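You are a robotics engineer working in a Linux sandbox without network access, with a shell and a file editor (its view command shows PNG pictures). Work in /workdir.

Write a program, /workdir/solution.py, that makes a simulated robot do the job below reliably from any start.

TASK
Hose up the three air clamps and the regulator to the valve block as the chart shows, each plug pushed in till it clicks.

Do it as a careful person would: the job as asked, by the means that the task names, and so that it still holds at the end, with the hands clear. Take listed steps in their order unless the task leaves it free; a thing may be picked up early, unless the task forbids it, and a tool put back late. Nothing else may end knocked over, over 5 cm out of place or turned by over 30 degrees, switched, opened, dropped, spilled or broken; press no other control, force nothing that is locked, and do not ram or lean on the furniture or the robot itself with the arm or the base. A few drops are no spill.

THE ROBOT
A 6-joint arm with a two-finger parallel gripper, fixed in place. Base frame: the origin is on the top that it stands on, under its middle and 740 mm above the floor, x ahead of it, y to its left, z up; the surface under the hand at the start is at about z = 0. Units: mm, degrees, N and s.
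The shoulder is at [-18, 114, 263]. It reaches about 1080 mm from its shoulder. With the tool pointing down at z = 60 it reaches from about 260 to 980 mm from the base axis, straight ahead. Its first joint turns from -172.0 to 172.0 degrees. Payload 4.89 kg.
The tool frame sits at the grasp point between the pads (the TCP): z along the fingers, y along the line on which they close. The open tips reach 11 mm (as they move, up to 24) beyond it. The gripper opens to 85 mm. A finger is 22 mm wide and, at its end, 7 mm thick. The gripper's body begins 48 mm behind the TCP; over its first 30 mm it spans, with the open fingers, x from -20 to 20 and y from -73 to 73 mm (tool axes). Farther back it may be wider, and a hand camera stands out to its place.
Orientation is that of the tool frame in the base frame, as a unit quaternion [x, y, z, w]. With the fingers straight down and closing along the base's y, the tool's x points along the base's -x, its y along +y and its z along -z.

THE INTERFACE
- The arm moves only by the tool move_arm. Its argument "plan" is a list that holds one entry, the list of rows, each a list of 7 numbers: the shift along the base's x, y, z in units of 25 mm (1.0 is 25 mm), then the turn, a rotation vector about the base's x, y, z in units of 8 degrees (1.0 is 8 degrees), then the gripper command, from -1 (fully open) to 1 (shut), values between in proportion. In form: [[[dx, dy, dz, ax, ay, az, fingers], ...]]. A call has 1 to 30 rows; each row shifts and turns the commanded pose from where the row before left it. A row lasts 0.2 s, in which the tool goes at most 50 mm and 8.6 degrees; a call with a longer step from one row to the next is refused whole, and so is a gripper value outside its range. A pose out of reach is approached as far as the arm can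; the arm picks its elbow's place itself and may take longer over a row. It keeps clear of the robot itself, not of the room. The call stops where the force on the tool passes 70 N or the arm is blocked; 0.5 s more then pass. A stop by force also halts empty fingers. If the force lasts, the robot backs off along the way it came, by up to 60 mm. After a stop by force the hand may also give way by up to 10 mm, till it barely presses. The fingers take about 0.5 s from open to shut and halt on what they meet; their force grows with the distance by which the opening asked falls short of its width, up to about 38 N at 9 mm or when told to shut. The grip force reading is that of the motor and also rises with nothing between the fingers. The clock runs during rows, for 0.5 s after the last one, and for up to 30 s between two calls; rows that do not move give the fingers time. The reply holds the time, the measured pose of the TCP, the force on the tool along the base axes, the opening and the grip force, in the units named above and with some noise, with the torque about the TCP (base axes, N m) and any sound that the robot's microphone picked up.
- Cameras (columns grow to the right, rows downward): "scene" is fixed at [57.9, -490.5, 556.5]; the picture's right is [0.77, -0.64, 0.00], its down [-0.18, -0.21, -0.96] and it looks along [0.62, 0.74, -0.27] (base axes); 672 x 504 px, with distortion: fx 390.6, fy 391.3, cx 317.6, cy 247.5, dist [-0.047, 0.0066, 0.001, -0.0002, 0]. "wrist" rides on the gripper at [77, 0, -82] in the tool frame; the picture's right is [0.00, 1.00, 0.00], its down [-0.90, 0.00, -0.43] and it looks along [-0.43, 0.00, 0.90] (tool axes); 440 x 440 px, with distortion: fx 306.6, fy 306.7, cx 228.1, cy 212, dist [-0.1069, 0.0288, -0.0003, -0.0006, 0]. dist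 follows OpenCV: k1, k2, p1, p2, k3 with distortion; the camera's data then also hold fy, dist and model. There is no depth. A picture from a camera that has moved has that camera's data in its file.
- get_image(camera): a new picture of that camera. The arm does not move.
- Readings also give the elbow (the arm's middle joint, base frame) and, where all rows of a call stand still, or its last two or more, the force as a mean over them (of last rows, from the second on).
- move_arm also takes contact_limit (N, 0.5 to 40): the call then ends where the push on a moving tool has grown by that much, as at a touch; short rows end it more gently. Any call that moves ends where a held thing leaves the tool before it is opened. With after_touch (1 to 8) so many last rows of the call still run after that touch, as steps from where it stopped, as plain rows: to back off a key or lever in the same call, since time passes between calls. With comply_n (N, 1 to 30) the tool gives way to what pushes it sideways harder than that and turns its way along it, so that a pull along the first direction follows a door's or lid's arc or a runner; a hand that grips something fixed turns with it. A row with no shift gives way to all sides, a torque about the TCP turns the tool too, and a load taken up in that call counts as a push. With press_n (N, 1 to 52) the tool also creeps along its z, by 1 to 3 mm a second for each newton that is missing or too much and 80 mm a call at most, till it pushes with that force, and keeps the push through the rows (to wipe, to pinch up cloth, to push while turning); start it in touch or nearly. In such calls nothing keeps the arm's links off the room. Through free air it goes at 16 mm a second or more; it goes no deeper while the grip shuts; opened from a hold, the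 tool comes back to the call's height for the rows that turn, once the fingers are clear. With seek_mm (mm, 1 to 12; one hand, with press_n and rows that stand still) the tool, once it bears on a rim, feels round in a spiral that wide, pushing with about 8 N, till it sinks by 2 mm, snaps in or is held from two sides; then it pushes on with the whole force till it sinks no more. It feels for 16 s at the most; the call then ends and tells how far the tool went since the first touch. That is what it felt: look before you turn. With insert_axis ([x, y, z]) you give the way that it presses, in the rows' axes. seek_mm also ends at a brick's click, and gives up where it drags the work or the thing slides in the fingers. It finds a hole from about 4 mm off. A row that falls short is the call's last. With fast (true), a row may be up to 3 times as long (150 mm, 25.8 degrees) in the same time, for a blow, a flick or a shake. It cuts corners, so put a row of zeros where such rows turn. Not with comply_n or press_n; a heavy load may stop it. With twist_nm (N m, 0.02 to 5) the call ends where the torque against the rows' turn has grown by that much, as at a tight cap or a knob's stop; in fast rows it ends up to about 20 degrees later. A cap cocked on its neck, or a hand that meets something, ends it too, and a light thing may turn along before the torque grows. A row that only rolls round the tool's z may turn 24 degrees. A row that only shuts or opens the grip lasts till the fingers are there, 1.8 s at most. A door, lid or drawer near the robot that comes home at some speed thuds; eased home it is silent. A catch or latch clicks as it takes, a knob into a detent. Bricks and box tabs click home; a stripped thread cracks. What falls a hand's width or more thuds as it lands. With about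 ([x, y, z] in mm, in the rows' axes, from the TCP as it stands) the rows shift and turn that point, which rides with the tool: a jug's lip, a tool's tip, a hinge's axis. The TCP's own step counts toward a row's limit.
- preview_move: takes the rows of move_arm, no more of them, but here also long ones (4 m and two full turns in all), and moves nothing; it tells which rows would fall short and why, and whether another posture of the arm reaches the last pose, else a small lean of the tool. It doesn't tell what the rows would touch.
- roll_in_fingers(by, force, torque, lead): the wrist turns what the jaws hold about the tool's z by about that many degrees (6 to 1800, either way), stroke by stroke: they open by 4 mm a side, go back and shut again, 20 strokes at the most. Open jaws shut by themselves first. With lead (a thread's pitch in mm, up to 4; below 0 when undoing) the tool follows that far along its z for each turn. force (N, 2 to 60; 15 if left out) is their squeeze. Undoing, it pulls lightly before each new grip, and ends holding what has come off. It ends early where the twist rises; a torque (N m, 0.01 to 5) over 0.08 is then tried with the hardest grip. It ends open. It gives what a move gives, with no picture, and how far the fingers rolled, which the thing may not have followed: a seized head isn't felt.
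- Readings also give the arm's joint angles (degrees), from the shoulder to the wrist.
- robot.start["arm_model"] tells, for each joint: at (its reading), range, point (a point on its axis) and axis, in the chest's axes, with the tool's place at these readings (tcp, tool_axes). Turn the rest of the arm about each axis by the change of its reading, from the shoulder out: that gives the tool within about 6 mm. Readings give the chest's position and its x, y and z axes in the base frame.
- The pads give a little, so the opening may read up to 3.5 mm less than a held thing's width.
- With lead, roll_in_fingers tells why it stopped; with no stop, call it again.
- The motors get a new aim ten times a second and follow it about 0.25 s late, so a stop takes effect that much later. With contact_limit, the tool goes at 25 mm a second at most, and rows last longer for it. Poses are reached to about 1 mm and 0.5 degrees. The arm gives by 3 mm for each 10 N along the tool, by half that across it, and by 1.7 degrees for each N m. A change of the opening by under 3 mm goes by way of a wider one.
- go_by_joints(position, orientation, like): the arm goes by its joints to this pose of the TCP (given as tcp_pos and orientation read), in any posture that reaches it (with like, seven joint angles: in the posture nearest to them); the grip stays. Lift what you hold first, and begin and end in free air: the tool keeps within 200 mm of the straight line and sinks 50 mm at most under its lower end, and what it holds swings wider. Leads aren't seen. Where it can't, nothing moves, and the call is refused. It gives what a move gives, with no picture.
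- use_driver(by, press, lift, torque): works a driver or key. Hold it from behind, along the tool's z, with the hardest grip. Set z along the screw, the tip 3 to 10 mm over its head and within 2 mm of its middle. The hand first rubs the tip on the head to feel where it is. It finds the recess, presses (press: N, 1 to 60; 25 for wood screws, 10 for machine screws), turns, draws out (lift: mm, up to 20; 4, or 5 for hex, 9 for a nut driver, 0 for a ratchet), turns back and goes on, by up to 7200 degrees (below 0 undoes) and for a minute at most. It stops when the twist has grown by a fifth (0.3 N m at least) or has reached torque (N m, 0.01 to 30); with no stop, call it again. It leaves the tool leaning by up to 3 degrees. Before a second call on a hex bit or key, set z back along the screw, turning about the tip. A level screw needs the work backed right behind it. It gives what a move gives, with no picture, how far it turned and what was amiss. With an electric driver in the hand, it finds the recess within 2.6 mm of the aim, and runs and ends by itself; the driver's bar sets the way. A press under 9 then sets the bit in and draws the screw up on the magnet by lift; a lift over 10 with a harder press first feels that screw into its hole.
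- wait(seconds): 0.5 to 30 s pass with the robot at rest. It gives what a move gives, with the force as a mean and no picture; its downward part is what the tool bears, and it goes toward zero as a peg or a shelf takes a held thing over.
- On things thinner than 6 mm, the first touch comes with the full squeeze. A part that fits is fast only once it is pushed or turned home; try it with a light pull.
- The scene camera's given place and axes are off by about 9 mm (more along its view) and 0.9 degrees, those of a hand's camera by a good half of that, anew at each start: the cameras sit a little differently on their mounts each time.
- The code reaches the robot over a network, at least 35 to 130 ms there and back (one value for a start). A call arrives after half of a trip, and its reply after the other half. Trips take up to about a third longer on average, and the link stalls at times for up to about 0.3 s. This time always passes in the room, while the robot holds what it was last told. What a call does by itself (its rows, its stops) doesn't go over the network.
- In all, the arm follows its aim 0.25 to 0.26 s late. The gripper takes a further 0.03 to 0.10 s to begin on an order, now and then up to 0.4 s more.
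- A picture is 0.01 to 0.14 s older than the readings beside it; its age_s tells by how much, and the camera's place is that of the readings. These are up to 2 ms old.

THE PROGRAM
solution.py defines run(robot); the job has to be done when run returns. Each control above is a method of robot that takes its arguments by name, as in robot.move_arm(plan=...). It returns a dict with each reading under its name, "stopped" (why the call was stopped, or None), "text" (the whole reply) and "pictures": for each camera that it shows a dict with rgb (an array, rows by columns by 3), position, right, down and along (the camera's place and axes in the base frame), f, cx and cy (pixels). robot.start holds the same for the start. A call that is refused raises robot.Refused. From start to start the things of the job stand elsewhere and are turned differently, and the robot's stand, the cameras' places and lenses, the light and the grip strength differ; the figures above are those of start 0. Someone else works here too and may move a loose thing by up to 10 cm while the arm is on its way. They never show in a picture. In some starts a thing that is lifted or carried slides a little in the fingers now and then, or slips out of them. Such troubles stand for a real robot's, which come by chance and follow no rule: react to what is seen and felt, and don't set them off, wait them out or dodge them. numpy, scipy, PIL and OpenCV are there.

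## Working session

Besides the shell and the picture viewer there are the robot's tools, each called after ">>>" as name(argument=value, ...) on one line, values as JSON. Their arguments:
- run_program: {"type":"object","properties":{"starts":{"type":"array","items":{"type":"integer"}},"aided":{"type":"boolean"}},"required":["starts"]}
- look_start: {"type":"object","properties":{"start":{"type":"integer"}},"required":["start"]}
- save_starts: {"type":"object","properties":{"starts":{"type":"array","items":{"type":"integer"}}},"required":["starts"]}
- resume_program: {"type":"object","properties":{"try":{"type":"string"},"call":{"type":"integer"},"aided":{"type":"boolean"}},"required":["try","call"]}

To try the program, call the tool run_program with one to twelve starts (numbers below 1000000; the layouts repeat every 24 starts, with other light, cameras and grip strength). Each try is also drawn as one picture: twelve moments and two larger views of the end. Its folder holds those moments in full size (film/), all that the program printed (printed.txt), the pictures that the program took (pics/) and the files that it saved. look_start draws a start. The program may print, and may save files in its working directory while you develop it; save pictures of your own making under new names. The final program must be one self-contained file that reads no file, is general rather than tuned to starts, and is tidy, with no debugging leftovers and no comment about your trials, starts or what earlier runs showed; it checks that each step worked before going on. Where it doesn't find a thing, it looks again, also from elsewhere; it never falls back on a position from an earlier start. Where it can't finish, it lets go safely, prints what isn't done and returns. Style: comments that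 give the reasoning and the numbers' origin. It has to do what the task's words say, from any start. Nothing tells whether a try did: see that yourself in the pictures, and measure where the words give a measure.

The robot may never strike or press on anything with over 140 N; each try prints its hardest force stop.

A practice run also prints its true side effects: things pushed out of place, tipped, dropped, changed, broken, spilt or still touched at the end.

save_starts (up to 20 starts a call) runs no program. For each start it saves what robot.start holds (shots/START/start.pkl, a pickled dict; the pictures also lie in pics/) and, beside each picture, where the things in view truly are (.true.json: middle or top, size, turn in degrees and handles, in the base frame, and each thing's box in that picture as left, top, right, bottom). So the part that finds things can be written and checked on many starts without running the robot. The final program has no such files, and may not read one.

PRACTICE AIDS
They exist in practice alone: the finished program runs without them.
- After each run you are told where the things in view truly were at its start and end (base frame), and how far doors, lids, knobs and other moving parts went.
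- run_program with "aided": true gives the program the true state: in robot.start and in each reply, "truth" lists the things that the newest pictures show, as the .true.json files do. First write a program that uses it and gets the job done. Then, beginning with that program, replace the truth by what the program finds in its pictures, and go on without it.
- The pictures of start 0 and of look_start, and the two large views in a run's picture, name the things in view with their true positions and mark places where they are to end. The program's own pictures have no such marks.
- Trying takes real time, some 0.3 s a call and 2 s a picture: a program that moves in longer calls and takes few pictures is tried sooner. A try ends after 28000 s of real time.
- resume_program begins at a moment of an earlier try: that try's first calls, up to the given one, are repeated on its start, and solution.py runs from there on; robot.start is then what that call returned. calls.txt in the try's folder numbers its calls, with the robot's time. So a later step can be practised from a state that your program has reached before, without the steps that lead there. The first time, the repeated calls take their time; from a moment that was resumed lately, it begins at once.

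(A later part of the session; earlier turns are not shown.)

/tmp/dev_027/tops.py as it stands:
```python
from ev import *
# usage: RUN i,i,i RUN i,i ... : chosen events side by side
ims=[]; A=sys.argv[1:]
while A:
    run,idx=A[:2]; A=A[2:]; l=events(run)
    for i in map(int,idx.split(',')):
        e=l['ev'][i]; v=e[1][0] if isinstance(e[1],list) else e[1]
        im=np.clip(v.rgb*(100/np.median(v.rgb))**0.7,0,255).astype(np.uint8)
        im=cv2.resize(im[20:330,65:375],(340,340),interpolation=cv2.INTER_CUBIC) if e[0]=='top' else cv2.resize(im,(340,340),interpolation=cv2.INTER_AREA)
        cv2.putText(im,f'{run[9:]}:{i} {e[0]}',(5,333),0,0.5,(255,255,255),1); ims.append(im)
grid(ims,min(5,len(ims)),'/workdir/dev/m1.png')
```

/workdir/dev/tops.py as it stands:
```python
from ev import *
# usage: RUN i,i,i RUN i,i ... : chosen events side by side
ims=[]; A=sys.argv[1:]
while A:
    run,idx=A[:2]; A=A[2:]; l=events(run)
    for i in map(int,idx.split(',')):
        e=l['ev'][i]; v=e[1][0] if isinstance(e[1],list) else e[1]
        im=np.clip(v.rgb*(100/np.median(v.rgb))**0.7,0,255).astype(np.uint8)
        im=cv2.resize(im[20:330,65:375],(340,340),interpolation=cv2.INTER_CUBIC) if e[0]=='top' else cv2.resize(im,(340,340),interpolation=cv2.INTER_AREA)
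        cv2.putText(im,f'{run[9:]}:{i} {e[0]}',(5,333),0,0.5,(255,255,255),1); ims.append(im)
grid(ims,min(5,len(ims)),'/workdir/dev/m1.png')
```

View /workdir/dev/m1.png

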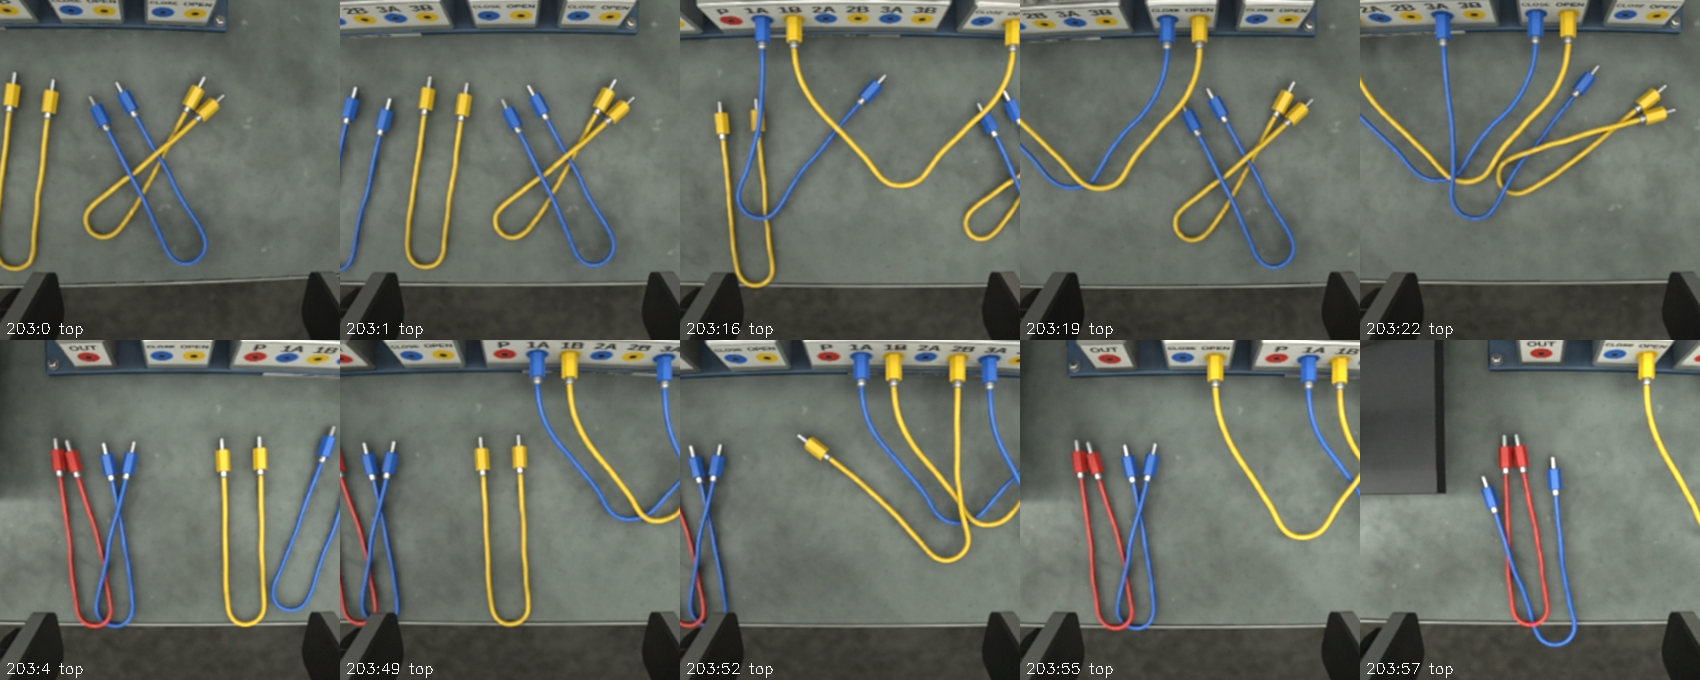

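```bash
cd /workdir/dev; python3 brief.py 028_start192 | cut -c1-250; python3 brief.py 028_start208 | cut -c1-250; cat t_layouts.py ev.py
```

```text
== 028_start192

#0 s421 hose [y(412,-145,-19), y(458,-160,-18)] 2; 
#1 s320 hose [b(275,-144,-21), b(250,-136,0)]X0 2 pick b(274,-144,-22) [body a4 l10 o24 c10.1] h1.4 f0 w17.3 move lay [ 243. -192.] -5 15.0; 
#3 s221 hose [b(243,-192,-3), b(261,-188,6)] 2 options [stem a16 l0 o18 c14.2] [tube a-126 l10 y1 r0.0 o26 c13.4] pick b(261,-188,6) [tube a-126 l10 y1 r0.0 o26 c13.4] h1.1 f1 w5.3 move lay [ 357. -180.] -13 1.0; 
#5 s278 hose [b(233,-182,14), b(354,-175,-14)] 2; 
#6 s-187 hose [r(-265,-112,-34), r(-226,-138,-34)] 1; 
#7 s-86 hose [b(-166,-73,-16), b(-120,-85,-14)] 2; 
#8 s16 hose [y(56,-148,47), y(38,-174,72)]X1 2 afresh [tube a-167 l10.0 o26 c4.8] 10 pick y(56,-148,47) [tube a-167 l10.0 o26 c4.8] h0.7 f1 w5.2 move laid [ -8. -269. 20.]; 
#9 s113 hose [y(21,-104,-8), y(-8,-115,20)]X1 3 wedge 6.8 f3 wedge 7.1 f4 pick y(-7,-115,20) [body! a-6 l45 o23 c8.6] h6.6 f1 w15.2 move lay [ 96. -171.] -16 2.3; 
#11 s30 hose [y(111,-164,-40), y(88,-154,-13)]X1 2 pick y(88,-153,-14) [body a4 l25 o24 c8.9] h1.1 f1 w17.2 move lay [ 136. -194.] -24 9.2; 
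#13 s54 hose [y(108,-164,-38), y(138,-188,-34)] 2 options [body! a-12 l45 o23 c13.0] [tube a-125 l10 y-0 r0.0 o26 c13.9] wedge 5.6 f3 wedge 5.2 f4 pick y(108,-164,-38) [body! a-12 l45 o23 c13.0] h7.6 f1 w9.7 MISS move; #16 1A b(94,-46,-33); 
#19 s146 mate (b(170,-134,-52), 49, 11) 118; #20 1B y(190,-76,10); #23 ORANGE OPEN y(230,-37,-16); #26 ORANGE CLOSE b(173,-114,-57); 
#29 s320 hose [b(228,-120,-10), b(350,-175,-43)] 1 wedge 20.2 f5 wedge 15.3 f3 pick b(228,-120,-9) [body! a-6 l45 o23 e[-4. 1.] c7.9] h15.8 f2 w22.7 MISS move; 
#32 s226 hose [b(233,-114,-14), b(350,-175,-44)] 1 pick b(233,-115,-14) [body a4 l10 o30 e[-4. 1.] c9.5] h2.4 f7 w17.2 move lay [265. -98.] -11 5.2; 
#34 s264 hose [b(256,-97,-26), b(358,-165,-49)] 1 pick b(256,-98,-26) [body a-6 l45 o30 e[-4. 2.] x[-8. 2.] c1.2] h14.2 f5 w29.7 MISS move; 
#37 s250 hose [b(258,-98,-28), b(358,-165,-50)] 1 pick b(258,-99,-28) [body a-5 l45 y-10 r0 o35 e[-9. 2.] c4.1] h13.4 f3 w35.3 MISS move; 
#40 s196 hose [b(256,-99,-28), b(358,-166,-50)] 2 wedge 10.1 f2 wedge 6.9 f3 pick b(256,-99,-26) [body! a-6 l45 o23 e[-7. 4.] c5.8] h12.8 f3 w9.8 MISS move stopped [ 246. -120. 27.] [-1. 2. -0.]; 
#43 s303 hose [b(256,-96,-26), b(358,-166,-50)] 1 afresh [tube a-165 l10 y11 r0.0 o26 c4.9] 340 pick b(358,-166,-50) [tube a-165 l10 y11 r0.0 o26 c4.9] h1.2 f2 w5.2 move laid [ 312. -267. 20.]; 
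#44 s249 hose [b(231,-95,3), b(372,-129,-33)] 1 afresh [tube a-166 l10 y9 r0.0 o26 c4.8] 340 pick b(372,-129,-33) [tube a-166 l10 y9 r0.0 o26 c4.8] h1.1 f1 w5.4 move laid [ 313. -264. 20.]; 
#45 s256 hose [b(230,-91,2), b(380,-120,-32)] 1 pick b(230,-92,1) [body a8 l45 o30 c5.4] h4.2 f1 w15.4 move lay [286. -83.] -4 5.1 stopped [ 284. -111. 44.] [-2. 3. -1.]; #47 3A b(258,-72,-19); 
#50 s290 mate (b(373,-73,-49), 10, 10) 80 pick b(372,-75,-50) [body a-6 l45 o30 c0.0] h1.1 f2 w17.6 carry stopped row 8: the held thing left the tool; the commande [366. -78. 49.]; 
#53 s230 mate (b(314,-28,-26), 10, 10) 80 pick b(314,-29,-28) [body a-5 l45 y30 r0 o42 slant e[ 17. -27.] c11.0] h10.7 f6 w0.2 MISS move hooked [ 330. -107. 191.] [-1. 1. 0.] hooked [ 328. -106. 210.] [-1. -1. -0.] hooked [ 325. -104. 241.] [0. 1. 1.
#60 s350 mate (b(314,-28,-26), 10, 10) 80 options [body a-11 l45 y20 r0 o39 slant e[ 13. -22.] x[ 17. -26.] c14.1] [tube a-136 l10 y6 r0.0 o26 c13.9] pick b(314,-28,-26) [tube a-136 l10 y6 r0.0 o26 c13.9] h0.9 f0 w4.9 move lay [ 346. -100.] -51 1.1; 
#62 s290 mate (b(354,-54,-40), 8, 8) 80 pick b(352,-55,-40) [body a-5 l45 y10 r0 o35 c0.7] h0.4 f3 w17.4 WHITE CLOSE r-10 False| True; 
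#66 s421 hose [y(412,-145,-19), y(458,-160,-18)] 2 pick y(412,-146,-19) [body a-5 l45 y-10 r0 o35 e[-2. -4.] c1.9] h0.8 f1 w17.4 3B r0 False| True; #70 WHITE OPEN y(402,-136,-67); 
#73 s16 hose [y(201,-89,-37), y(223,-104,-28)] 1; 
#74 s-44 hose [y(202,-89,-35), y(224,-104,-28)] 1; 
#75 s76 hose [y(201,-90,-37), y(223,-104,-28)] 1 afresh [tube a-166 l10 y-3 r0.0 o26 c5.4] 20 pick y(223,-104,-28) [tube a-166 l10 y-3 r0.0 o26 c5.4] h0.6 f1 w5.2 move laid [ 46. -270. 20.]; 
#76 s156 hose [y(130,-135,-46|0.85)] 1; 
#77 s102 hose [y(130,-136,-50,z19)] 1 options [body! a-8 l35 o23 z7 e[ -4. -25.] x[-20. -37.] c19.5] [tube a-55 l10.0 o26 z14 c14.0] afresh [tube a-164 l10.0 o26 z1 c5.7] 10 pick y(130,-136,-50,z19) [tube a-164 l10.0 o26 z1 c5.7] h1.7 f1 w4.5 move la
#79 s209 hose [y(83,-156,-38), y(102,-166,-28)] 1 options [body! a-12 l45 o23 c12.1] [tube a-45 l10 y3 r0.0 o26 c11.9] afresh [tube a-157 l10 y3 r0.0 o26 c5.2] 20 pick y(83,-156,-38) [tube a-157 l10 y3 r0.0 o26 c5.2] h1.1 f2 w5.1 move laid [ -6. -262
#81 s40 hose [y(102,-155,-26)] 1 afresh [tube a-166 l10 y-6 r0.0 o26 c4.9] 10 pick y(102,-155,-26) [tube a-166 l10 y-6 r0.0 o26 c4.9] h0.7 f1 w5.3 move laid [ 1. -271. 20.]; 
#82 s20 hose [y(80,-148,-47), y(94,-156,-37)] 1 options [body! a-12 l45 o23 z7 c13.8] [tube a-56 l10 y-2 r0.0 o26 c11.9] afresh [tube a-166 l10 y8 r0.0 o26 c4.6] 20 pick y(80,-148,-47) [tube a-166 l10 y8 r0.0 o26 c4.6] h1.3 f1 w5.4 move laid [ -4. -2
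#84 s42 hose [y(29,-108,-11), y(102,-120,-20)] 1 pick y(29,-108,-12) [body a-6 l45 o30 x[ 0. -4.] c4.0] h0.6 f1 w17.1 move lay [ -35. -116.] 9 0.7; 
#86 s43 hose [y(-36,-113,12), y(102,-121,-20)] 1 pick y(104,-120,-24) [body a-8 l35 y-20 r0 o39 e[17. 12.] c5.6] h1.8 f11 w15.7 2B r0 False| False| False lay [ 54. -129.] -5 0.7; 
#92 s-91 hose [y(-13,-209,88), y(8,-114,38)] 1 afresh [tube a-166 l10 y-357 r0.0 o26 c5.1] 20 pick y(-13,-209,88) [tube a-166 l10 y-357 r0.0 o26 c5.1] h1.1 f1 w4.9 move laid [ -14. -266. 20.]; 
#93 s213 hose [y(33,-225,92), y(36,-96,44)] 1 pick y(34,-225,92) [body a-6 l45 o30 c4.0] h1.4 f0 w17.2 move lay [ -31. -193.] 56 0.8; 
#95 s133 hose [y(-6,-198,76), y(38,-85,37|0.85)] 1 afresh [tube a-164 l10 y-12 r0.0 o26 z1 c5.7] 20 pick y(-6,-198,76) [tube a-164 l10 y-12 r0.0 o26 z1 c5.7] h3.1 f1 w4.7 move laid [ -22. -273. 23.]; 
#96 s86 hose [y(58,-158,70), y(39,-108,56)] 1 pick y(58,-158,71) [body a-5 l45 y10 r0 o35 c4.7] h1.0 f1 w17.0 move lay [ -38. -158.] 53 1.0; 
#98 s167 hose [y(4,-162,71), y(13,-75,39|0.85)] 1 level h3.9 w17.4 pick y(14,-77,39) [body a-6 l45 o30 z7 c0.0] h0.6 f1 w17.3 2B r0 False home True; #101 GREEN OPEN y(39,-135,58); 
#104 s-86 hose [b(-166,-74,-16), b(-120,-85,-14)] 1 pick b(-120,-86,-16) [body a-6 l45 o30 c0.0] h0.8 f0 w17.1 2A r0 False| True; 
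#108 s-2 mate (b(-72,-92,46), 12, 12) 80 pick b(-71,-92,47) [body a-6 l45 o30 e[-3. -3.] c1.2] h1.3 f1 w16.2 GREEN CLOSE r0 False| True; #112 P r(-225,-138,-34); #115 REGULATOR OUT r(-170,-94,52); 
#118 s360; 
#119 s150; 
#120 s-80 All 7 hoses are connected as the chart shows, and every plug has clicked. RESULT 14 2403.0 ['thud'] ; 
== 028_start208

#0 s421 hose [y(439,-108,-5), y(486,-113,-8)] 2; 
#1 s320 hose [b(340,-78,-31), b(319,-71,-8)]X0 3 options [body! a8 l45 o23 c12.3] [tube a-66 l10 y-0 r0.0 o26 z3 e[4. 7.] x[0. 0.] c14.3] wedge -0.5 f6 wedge -0.7 f3 pick b(340,-80,-32) [body! a8 l45 o23 c12.3] h-0.5 f1 w17.2 move lay [ 268. -158.] -
#3 s277 hose [b(264,-156,-4), b(298,-151,0)] 3 pick b(298,-152,0) [body a-6 l45 o30 c4.0] h0.0 f0 w17.3 move lay [ 354. -151.] -12 0.7; 
#5 s301 hose [b(263,-144,0), b(350,-148,-13)] 3; 
#6 s-187 hose [r(-236,-111,18), r(-191,-97,18)] 1; 
#7 s-86 hose [b(-52,-163,4), b(-8,-160,7)] 2; 
#8 s16 hose [y(13,-96,-8), y(-17,-100,22)]X0 2 pick y(14,-97,-8) [body a8 l45 o28 c6.2] h0.0 f1 w17.4 move lay [ -67. -104.] 13 0.9; 
#10 s-12 hose [y(-68,-103,15), y(-13,-90,15)] 2; #11 1A b(101,-79,-27); 
#14 s146 mate (b(148,-52,-33), 34, 7) 108; #15 1B y(197,-139,32); 
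#18 s182 mate (y(167,-40,-25), 21, 9) 92 pick y(166,-41,-23) [body a-6 l45 o25 c1.7] h1.4 f1 w14.8 carry stopped row 7: the held thing left the tool; the commande [166. -47. 47.]; 
#21 s122 mate (y(171,-37,-27), 16, 9) 87 wedge 0.8 f0 wedge -0.3 f4 pick y(170,-38,-27) [body! a-6 l45 o23 c4.0] h1.0 f1 w15.2 ORANGE OPEN r0 False| True; #25 ORANGE CLOSE b(140,-29,-25); 
#28 s320 hose [b(330,-178,-108), b(322,-212,-107)] 2 afresh [tube a-95 l10 y5 r0.0 o26 c10.1] 340 pick b(322,-212,-107) [tube a-95 l10 y5 r0.0 o26 c10.1] h0.7 f0 w4.8 move laid [ 356. -201. 20.]; 
#29 s209 hose [b(384,-228,-142), b(416,-263,-115)] 2 afresh [tube a-165 l10 y9 r0.0 o26 c4.4] 340 pick b(416,-263,-115) [tube a-165 l10 y9 r0.0 o26 c4.4] h0.2 f1 w5.5 move laid [ 339. -247. 19.]; 
#30 s325 hose [b(322,-66,-46,z50), b(344,-87,-28)] 2 pick b(318,-70,-43,z51) [body a-12 l45 o30 z44 x[-4. 4.] c4.6] h42.2 f0 w16.7 move lay [354. -50.] -21 8.9; 
#32 s280 hose [b(320,-57,-4), b(332,-68,-52,z50)] 2 pick b(318,-59,-1|0.82) [body a-5 l45 y20 r0 o39 e[-8. -3.] x[-12. -3.] c4.2] h11.9 f2 w4.9 MISS move; 
#35 s247 hose [b(342,-60,-46,z31), b(315,-53,4)]X0 2 STOP stopped in row 4: the held thing left the tool; the commanded pose is pick b(338,-65,-48,z51) [body a-6 l45 o30 z44 c4.2] h40.5 f5 w0.0 MISS move stopped [330. -73. 46.] [ 1. -1. -1.]; 
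#38 s365 hose [b(336,-66,-49,z50), b(314,-53,0)]X0 1 wedge 38.5 f3 wedge 34.5 f5 pick b(335,-67,-50,z51) [body! a-6 l45 o23 z44 c9.6] h36.5 f3 w0.2 MISS move stopped [322. -76. 47.] [-1. -0. 0.]; 
#41 s304 hose [b(341,-63,-52,z50), b(310,-51,0)]X0 2 afresh [tube a-165 l10 y10 r0.0 o26 c4.7] 340 pick b(310,-51,0) [tube a-165 l10 y10 r0.0 o26 c4.7] h1.0 f1 w5.6 move laid [ 371. -261. 20.]; 
#42 s282 hose [b(330,-67,-56,z50), b(282,-52,2)]X0 2 options [body a-11 l45 y20 r0 o39 z44 c11.4] [tube a-97 l10 y26 r0.0 o22 e[-1. -9.] x[0. 0.] c18.5] afresh [tube a-166 l10.0 o26 c4.6] 340 pick b(282,-52,2) [tube a-166 l10.0 o26 c4.6] h1.0 f1 w5.2
#44 s296 hose [b(319,-62,-11), b(336,-65,-77,z31|0.77)] 2 STOP stopped in row 4: the held thing left the tool; the commanded pose is pick b(318,-65,-10|0.78) [body a-5 l45 y10 r0 o35 e[-12. 0.] x[-16. 0.] c4.3] h3.0 f9 w0.3 MISS move stopped [305. -8
#47 s285 hose [b(335,-78,-56,z31), b(320,-64,-4)]X0 2 options [stem a16 l0 o21 z28 c13.0] [tube a-135 l10 y56 r0.0 o26 z21 c17.9] afresh [tube a-166 l10 y4 r0.0 o26 c4.6] 340 pick b(320,-64,-4) [tube a-166 l10 y4 r0.0 o26 c4.6] h0.7 f1 w5.4 move laid
#49 s181 hose [b(332,-77,-56,z31)] 2 STOP stopped in row 4: the held thing left the tool; the commanded pose is pick b(328,-78,-18) [body a-5 l45 y-10 r0 o35 e[ 9. 18.] c10.7] h4.5 f5 w0.0 MISS move; 
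#52 s414 hose [b(301,-86,-50,z31), b(276,-73,1)]X0 1 pick b(298,-89,-48,z43) [body a8 l45 o30 z36 x[ 16. -12.] c5.4] h35.6 f0 w16.5 move lay [ 237. -198.] 4 12.6 stopped [ 240. -213. 29.] [-1. 3. 0.]; 
#54 s269 hose [b(294,-169,-65|0.70), b(293,-126,-49)]X0 2 afresh [tube a-167 l10 y-10 r0.0 o26 c4.3] 340 pick b(293,-126,-49) [tube a-167 l10 y-10 r0.0 o26 c4.3] h0.8 f1 w5.2 move laid [ 369. -256. 22.]; 
#55 s182 hose [b(283,-126,-26|0.70), b(316,-136,-46)] 2 pick b(317,-136,-46) [body a-6 l45 o30 c4.0] h0.4 f0 w15.2 move lay [ 356. -136.] -37 0.5; 
#57 s241 hose [b(278,-128,-20|0.69), b(338,-149,-55)] 2 pick b(280,-127,-16,z21|0.72) [body a-5 l45 y-20 r0 o39 z13 c2.8] h12.6 f1 w8.4 MISS move; 
#60 s228 hose [b(285,-108,-26|0.72), b(338,-145,-52)] 2 pick b(285,-110,-29,z14|0.80) [body a-5 l45 y10 r0 o35 z7 e[-8. 3.] c4.1] h18.0 f5 w0.1 MISS move; 
#63 s180 hose [b(282,-105,0|0.83), b(343,-144,-59)] 2 STOP stopped in row 2: the force on the tool passed its limit at 70 N (the pick b(280,-105,-6) [body a-6 l45 o30 z7 e[-4. 0.] x[12. 24.] c3.2] h16.3 f2 w0.1 MISS move; 
#66 s284 hose [b(334,-142,-58)] 2; 
#67 s421 hose [y(457,-91,-14), y(492,-97,-10)] 1 pick y(457,-92,-13) [body a-6 l45 o30 e[-1. -4.] c1.2] h0.8 f1 w17.1 3B r0 False| False home True; #71 WHITE OPEN y(397,-112,-55); 
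#74 s16 hose [y(-68,-103,14), y(-13,-89,14)] 1 pick y(-12,-90,14) [body a-6 l45 o30 c0.0] h1.0 f1 w15.1 stopped [ -11. -100. 25.] [-0. -1. 0.]; 
#76 s-38 hose [y(-68,-103,15), y(-11,-87,11)] 1 pick y(-11,-88,10) [body a-6 l45 o30 c0.0] h0.9 f1 w15.2 2B r0 False| True; 
#80 s34 mate (y(-15,-102,53), 8, 8) 80 pick y(-14,-104,54) [body a-6 l45 o30 c0.0] h0.7 f1 w17.2 GREEN OPEN r0 False| True; 
#84 s-86 hose [b(-51,-163,4), b(-7,-160,5)] 1 pick b(-6,-160,5) [body a-6 l45 o30 e[8. 1.] c1.4] h14.8 f2 w29.9 MISS move; 
#87 s-42 hose [b(-52,-163,5), b(-26,-161,13)] 1 wedge 3.0 f1 wedge 0.1 f4 pick b(-25,-162,11) [body! a-6 l45 o23 e[ 1. -4.] x[-7. -4.] c6.4] h0.5 f0 w17.3 2A r0 OK; #90 GREEN CLOSE b(-56,-128,63); 
#93 s-187 hose [r(-235,-111,18), r(-191,-96,17)] 1 pick r(-190,-98,18) [body a-6 l45 o30 c0.0] h0.8 f2 w17.6 P r0 False| False home True; 
#97 s-110 mate (r(-178,-109,59), 9, 9) 80 pick r(-177,-110,59) [body a-6 l45 o30 c0.0] h1.0 f0 w17.1 REGULATOR OUT r0 False| False home True; 
#101 s360 reseat 9 1.5 True ['snap', 'snap'] 15; 
#102 s360; 
#103 s150; 
#104 s-80; 
#105 s320 hose [b(333,-142,-58)] 1; 
#106 s260 hose [b(294,-119,-29|0.73), b(332,-143,-58)] 1 afresh [tube a-166 l10 y7 r0.0 o26 c4.6] 420 pick b(332,-143,-58) [tube a-166 l10 y7 r0.0 o26 c4.6] h0.6 f1 w5.6 move laid [ 393. -262. 20.]; 
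#107 s246 hose [b(327,-148,-24), b(414,-116,-7)] 1 level h5.0 w15.3 pick b(326,-150,-26,z14) [body a-6 l45 o30 z7 e[-7. 12.] x[-11. 12.] c9.0] h0.5 f1 w14.8 3A r0 False home True; 
#110 s290 mate (b(429,-116,-67|0.81), 21, 21) 80 level h4.9 w16.8 pick b(425,-118,-66) [body a-6 l45 o30 z7 c0.0] h0.5 f1 w15.6 WHITE CLOSE r0 False| False| False lay [ 389. -188.] -77 2.8; 
#116 s230 mate (b(394,-172,-108|0.82), 29, 29) 80 level h3.7 w15.1 pick b(392,-172,-106) [body a-5 l45 y10 r0 o35 z7 c0.7] h0.5 f1 w14.9 WHITE CLOSE r0 BAD lay [ 394. -196.] -80 2.6; 
#119 s350 mate (b(400,-166,-104|0.82), 27, 27) 80 level h3.2 w15.2 pick b(397,-166,-103,z14) [body a-5 l45 y10 r0 o35 z7 c4.7] h0.4 f1 w14.9 WHITE CLOSE r0 False home True; 
#122 s360; 
#123 s150; 
#124 s-80 All 7 hoses are connected as the chart shows, and every plug has clicked. RESULT 14 2523.8 ['thud, thud', 'thud', 'thud'] ; 
from ev import *
import re
runs={}
for d in sorted(glob.glob('/workdir/runs/02[1-9]*')+glob.glob('/workdir/runs/020*')+glob.glob('/workdir/runs/019*')):
    if os.path.exists(d+'/log.pkl'): runs[int(d.split('start')[1].split('_')[0])%24]=os.path.basename(d)
ims=[]
for L in map(int,sys.argv[1].split(',')):
    l=events(runs[L]); rail=l['rail']
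    U,N=np.meshgrid(np.arange(-290,520,1.35),np.arange(10,-340,-1.35))
    P=rail.at(U,N,6); out=np.zeros(U.shape+(3,),np.uint8); best=np.full(U.shape,1e9); seen=[]
    for i in range(min(12,len(l['ev']))):
        e=l['ev'][i]
        if e[0]!='top': continue
        if e[2]: break
        v=e[1][0]; u=rail.local(v.at)[0]
        if any(abs(u-s)<120 for s in seen): continue
        seen.append(u); im=np.clip(v.rgb*(100/np.median(v.rgb))**0.7,0,255).astype(np.uint8)
        d=np.where(v.sees(P,2),abs(U-u)+100*len(seen),1e9); s=v.sample(im,P); out[d<best]=s[d<best]; best=np.minimum(best,d)
    cv2.putText(out,f'L{L} {runs[L]}',(5,15),0,0.5,(255,255,255),1); ims.append(out)
grid(ims,3,'/workdir/dev/m1.png')
from data import *
from p_job import *
import os
def events(run):
    d=glob.glob(f'/workdir/runs/{run}*/log.pkl')[0]; l=pickle.load(open(d,'rb'))
    if os.path.isdir(d[:-7]+'ev'):
        class Lazy:
            def __len__(s): return len(os.listdir(d[:-7]+'ev'))
            def __getitem__(s,i):
                if i>=len(s): raise IndexError
                return pickle.load(open(d[:-7]+f'ev/{i}.pkl','rb'))
        l['ev']=Lazy()
    return l
if __name__=='__main__':
    ims=[]; A=sys.argv[1:]
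    while A:
        run,kinds,lo,hi=A[:4]; A=A[4:]
        l=events(run); kinds=kinds.split(','); n=len(l['ev']); lo=int(lo); hi=int(hi)
        if lo<0: lo+=n; hi+=n
        for i,e in enumerate(l['ev']):
            if lo<=i<hi and (e[0] in kinds or kinds==['all']):
                v=e[1][0] if isinstance(e[1],list) else e[1]
                im=v.rgb.copy(); im=np.clip(im*(100/np.median(im))**0.7,0,255).astype(np.uint8)
                if e[0]=='top': im=cv2.resize(im[20:330,65:375],(380,380),interpolation=cv2.INTER_CUBIC)
                else: im=cv2.resize(im,(380,380),interpolation=cv2.INTER_AREA)
                cv2.putText(im,f'{run[-2:]}:{i} {e[0]}',(5,372),0,0.55,(255,255,255),1); ims.append(im)
        print(run,' '.join(f"{i}{e[0][:2]}" for i,e in enumerate(l['ev']) if lo<=i<hi))
    grid(ims[:20],min(5,len(ims)) if len(ims)>8 or len(ims)==5 else min(4,len(ims)),'/workdir/dev/m1.png')
```

```bash
cd /workdir/dev; grep -n "70 N" -B2 -A3 /workdir/runs/028_start208/out.txt | cut -c1-600; ls /workdir/runs/028_start208; grep -n "70 N\|force" /workdir/runs/028_start208/calls.txt | head; python3 tops.py 028_start208 5,11,15,18,25,28,29,30,63,66
```

```text
133-#63 c674 t1228 survey 180
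134-  hose [b(282,-105,0|0.83), b(343,-144,-59|0.97)] 2
135:STOP stopped in row 2: the force on the tool passed its limit at 70 N (the readings are from after the stop); the commanded pose is now the measured one False [280.3 671.6  40.9] [280. 672.  40.] [49.1, 56.0, 0.0, 71.6, 97.8, 54.8, 45.8]
136-  pick b(280,-105,-6|0.86) [body a-6 l45 y0 r0 o30 z7 e[-4.  0.] x[12. 24.] c3.2] h16.3 f2 w0.1 MISS move
137-#66 c698 t1267 survey 284
138-  hose [b(334,-142,-58|0.96)] 2
calls.txt
ev
film
film.png
log.pkl
out.txt
pics
printed.txt
solution.py
```

View /workdir/dev/m1.png

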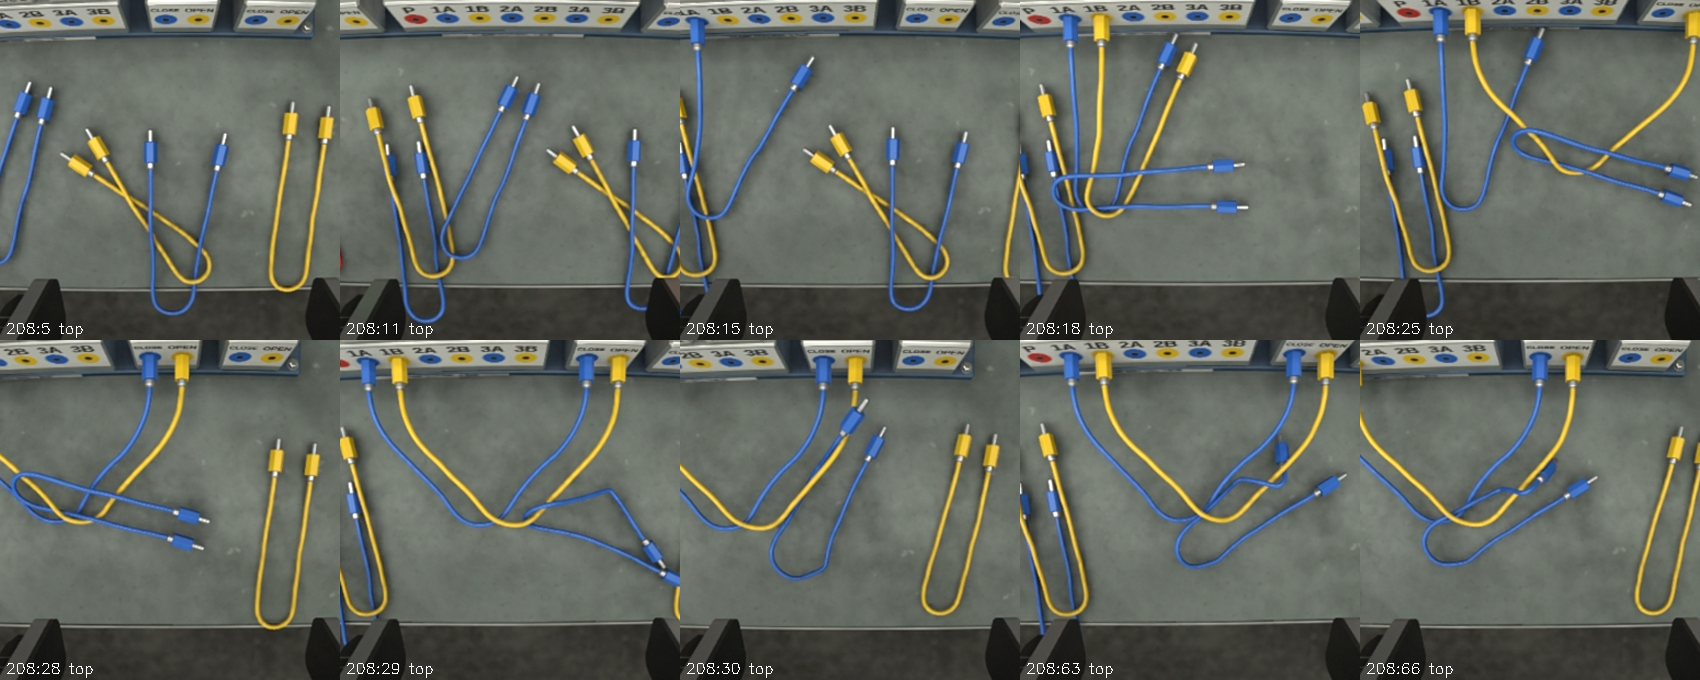

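```bash
cd /workdir/dev; python3 t_layouts.py 0,1,2,3,4,5,6,7,8,9,10,11; cp m1.png m2.png; python3 t_layouts.py 12,13,14,15,16,17,18,19,20,21,22,23
```

```text
(no output)
```

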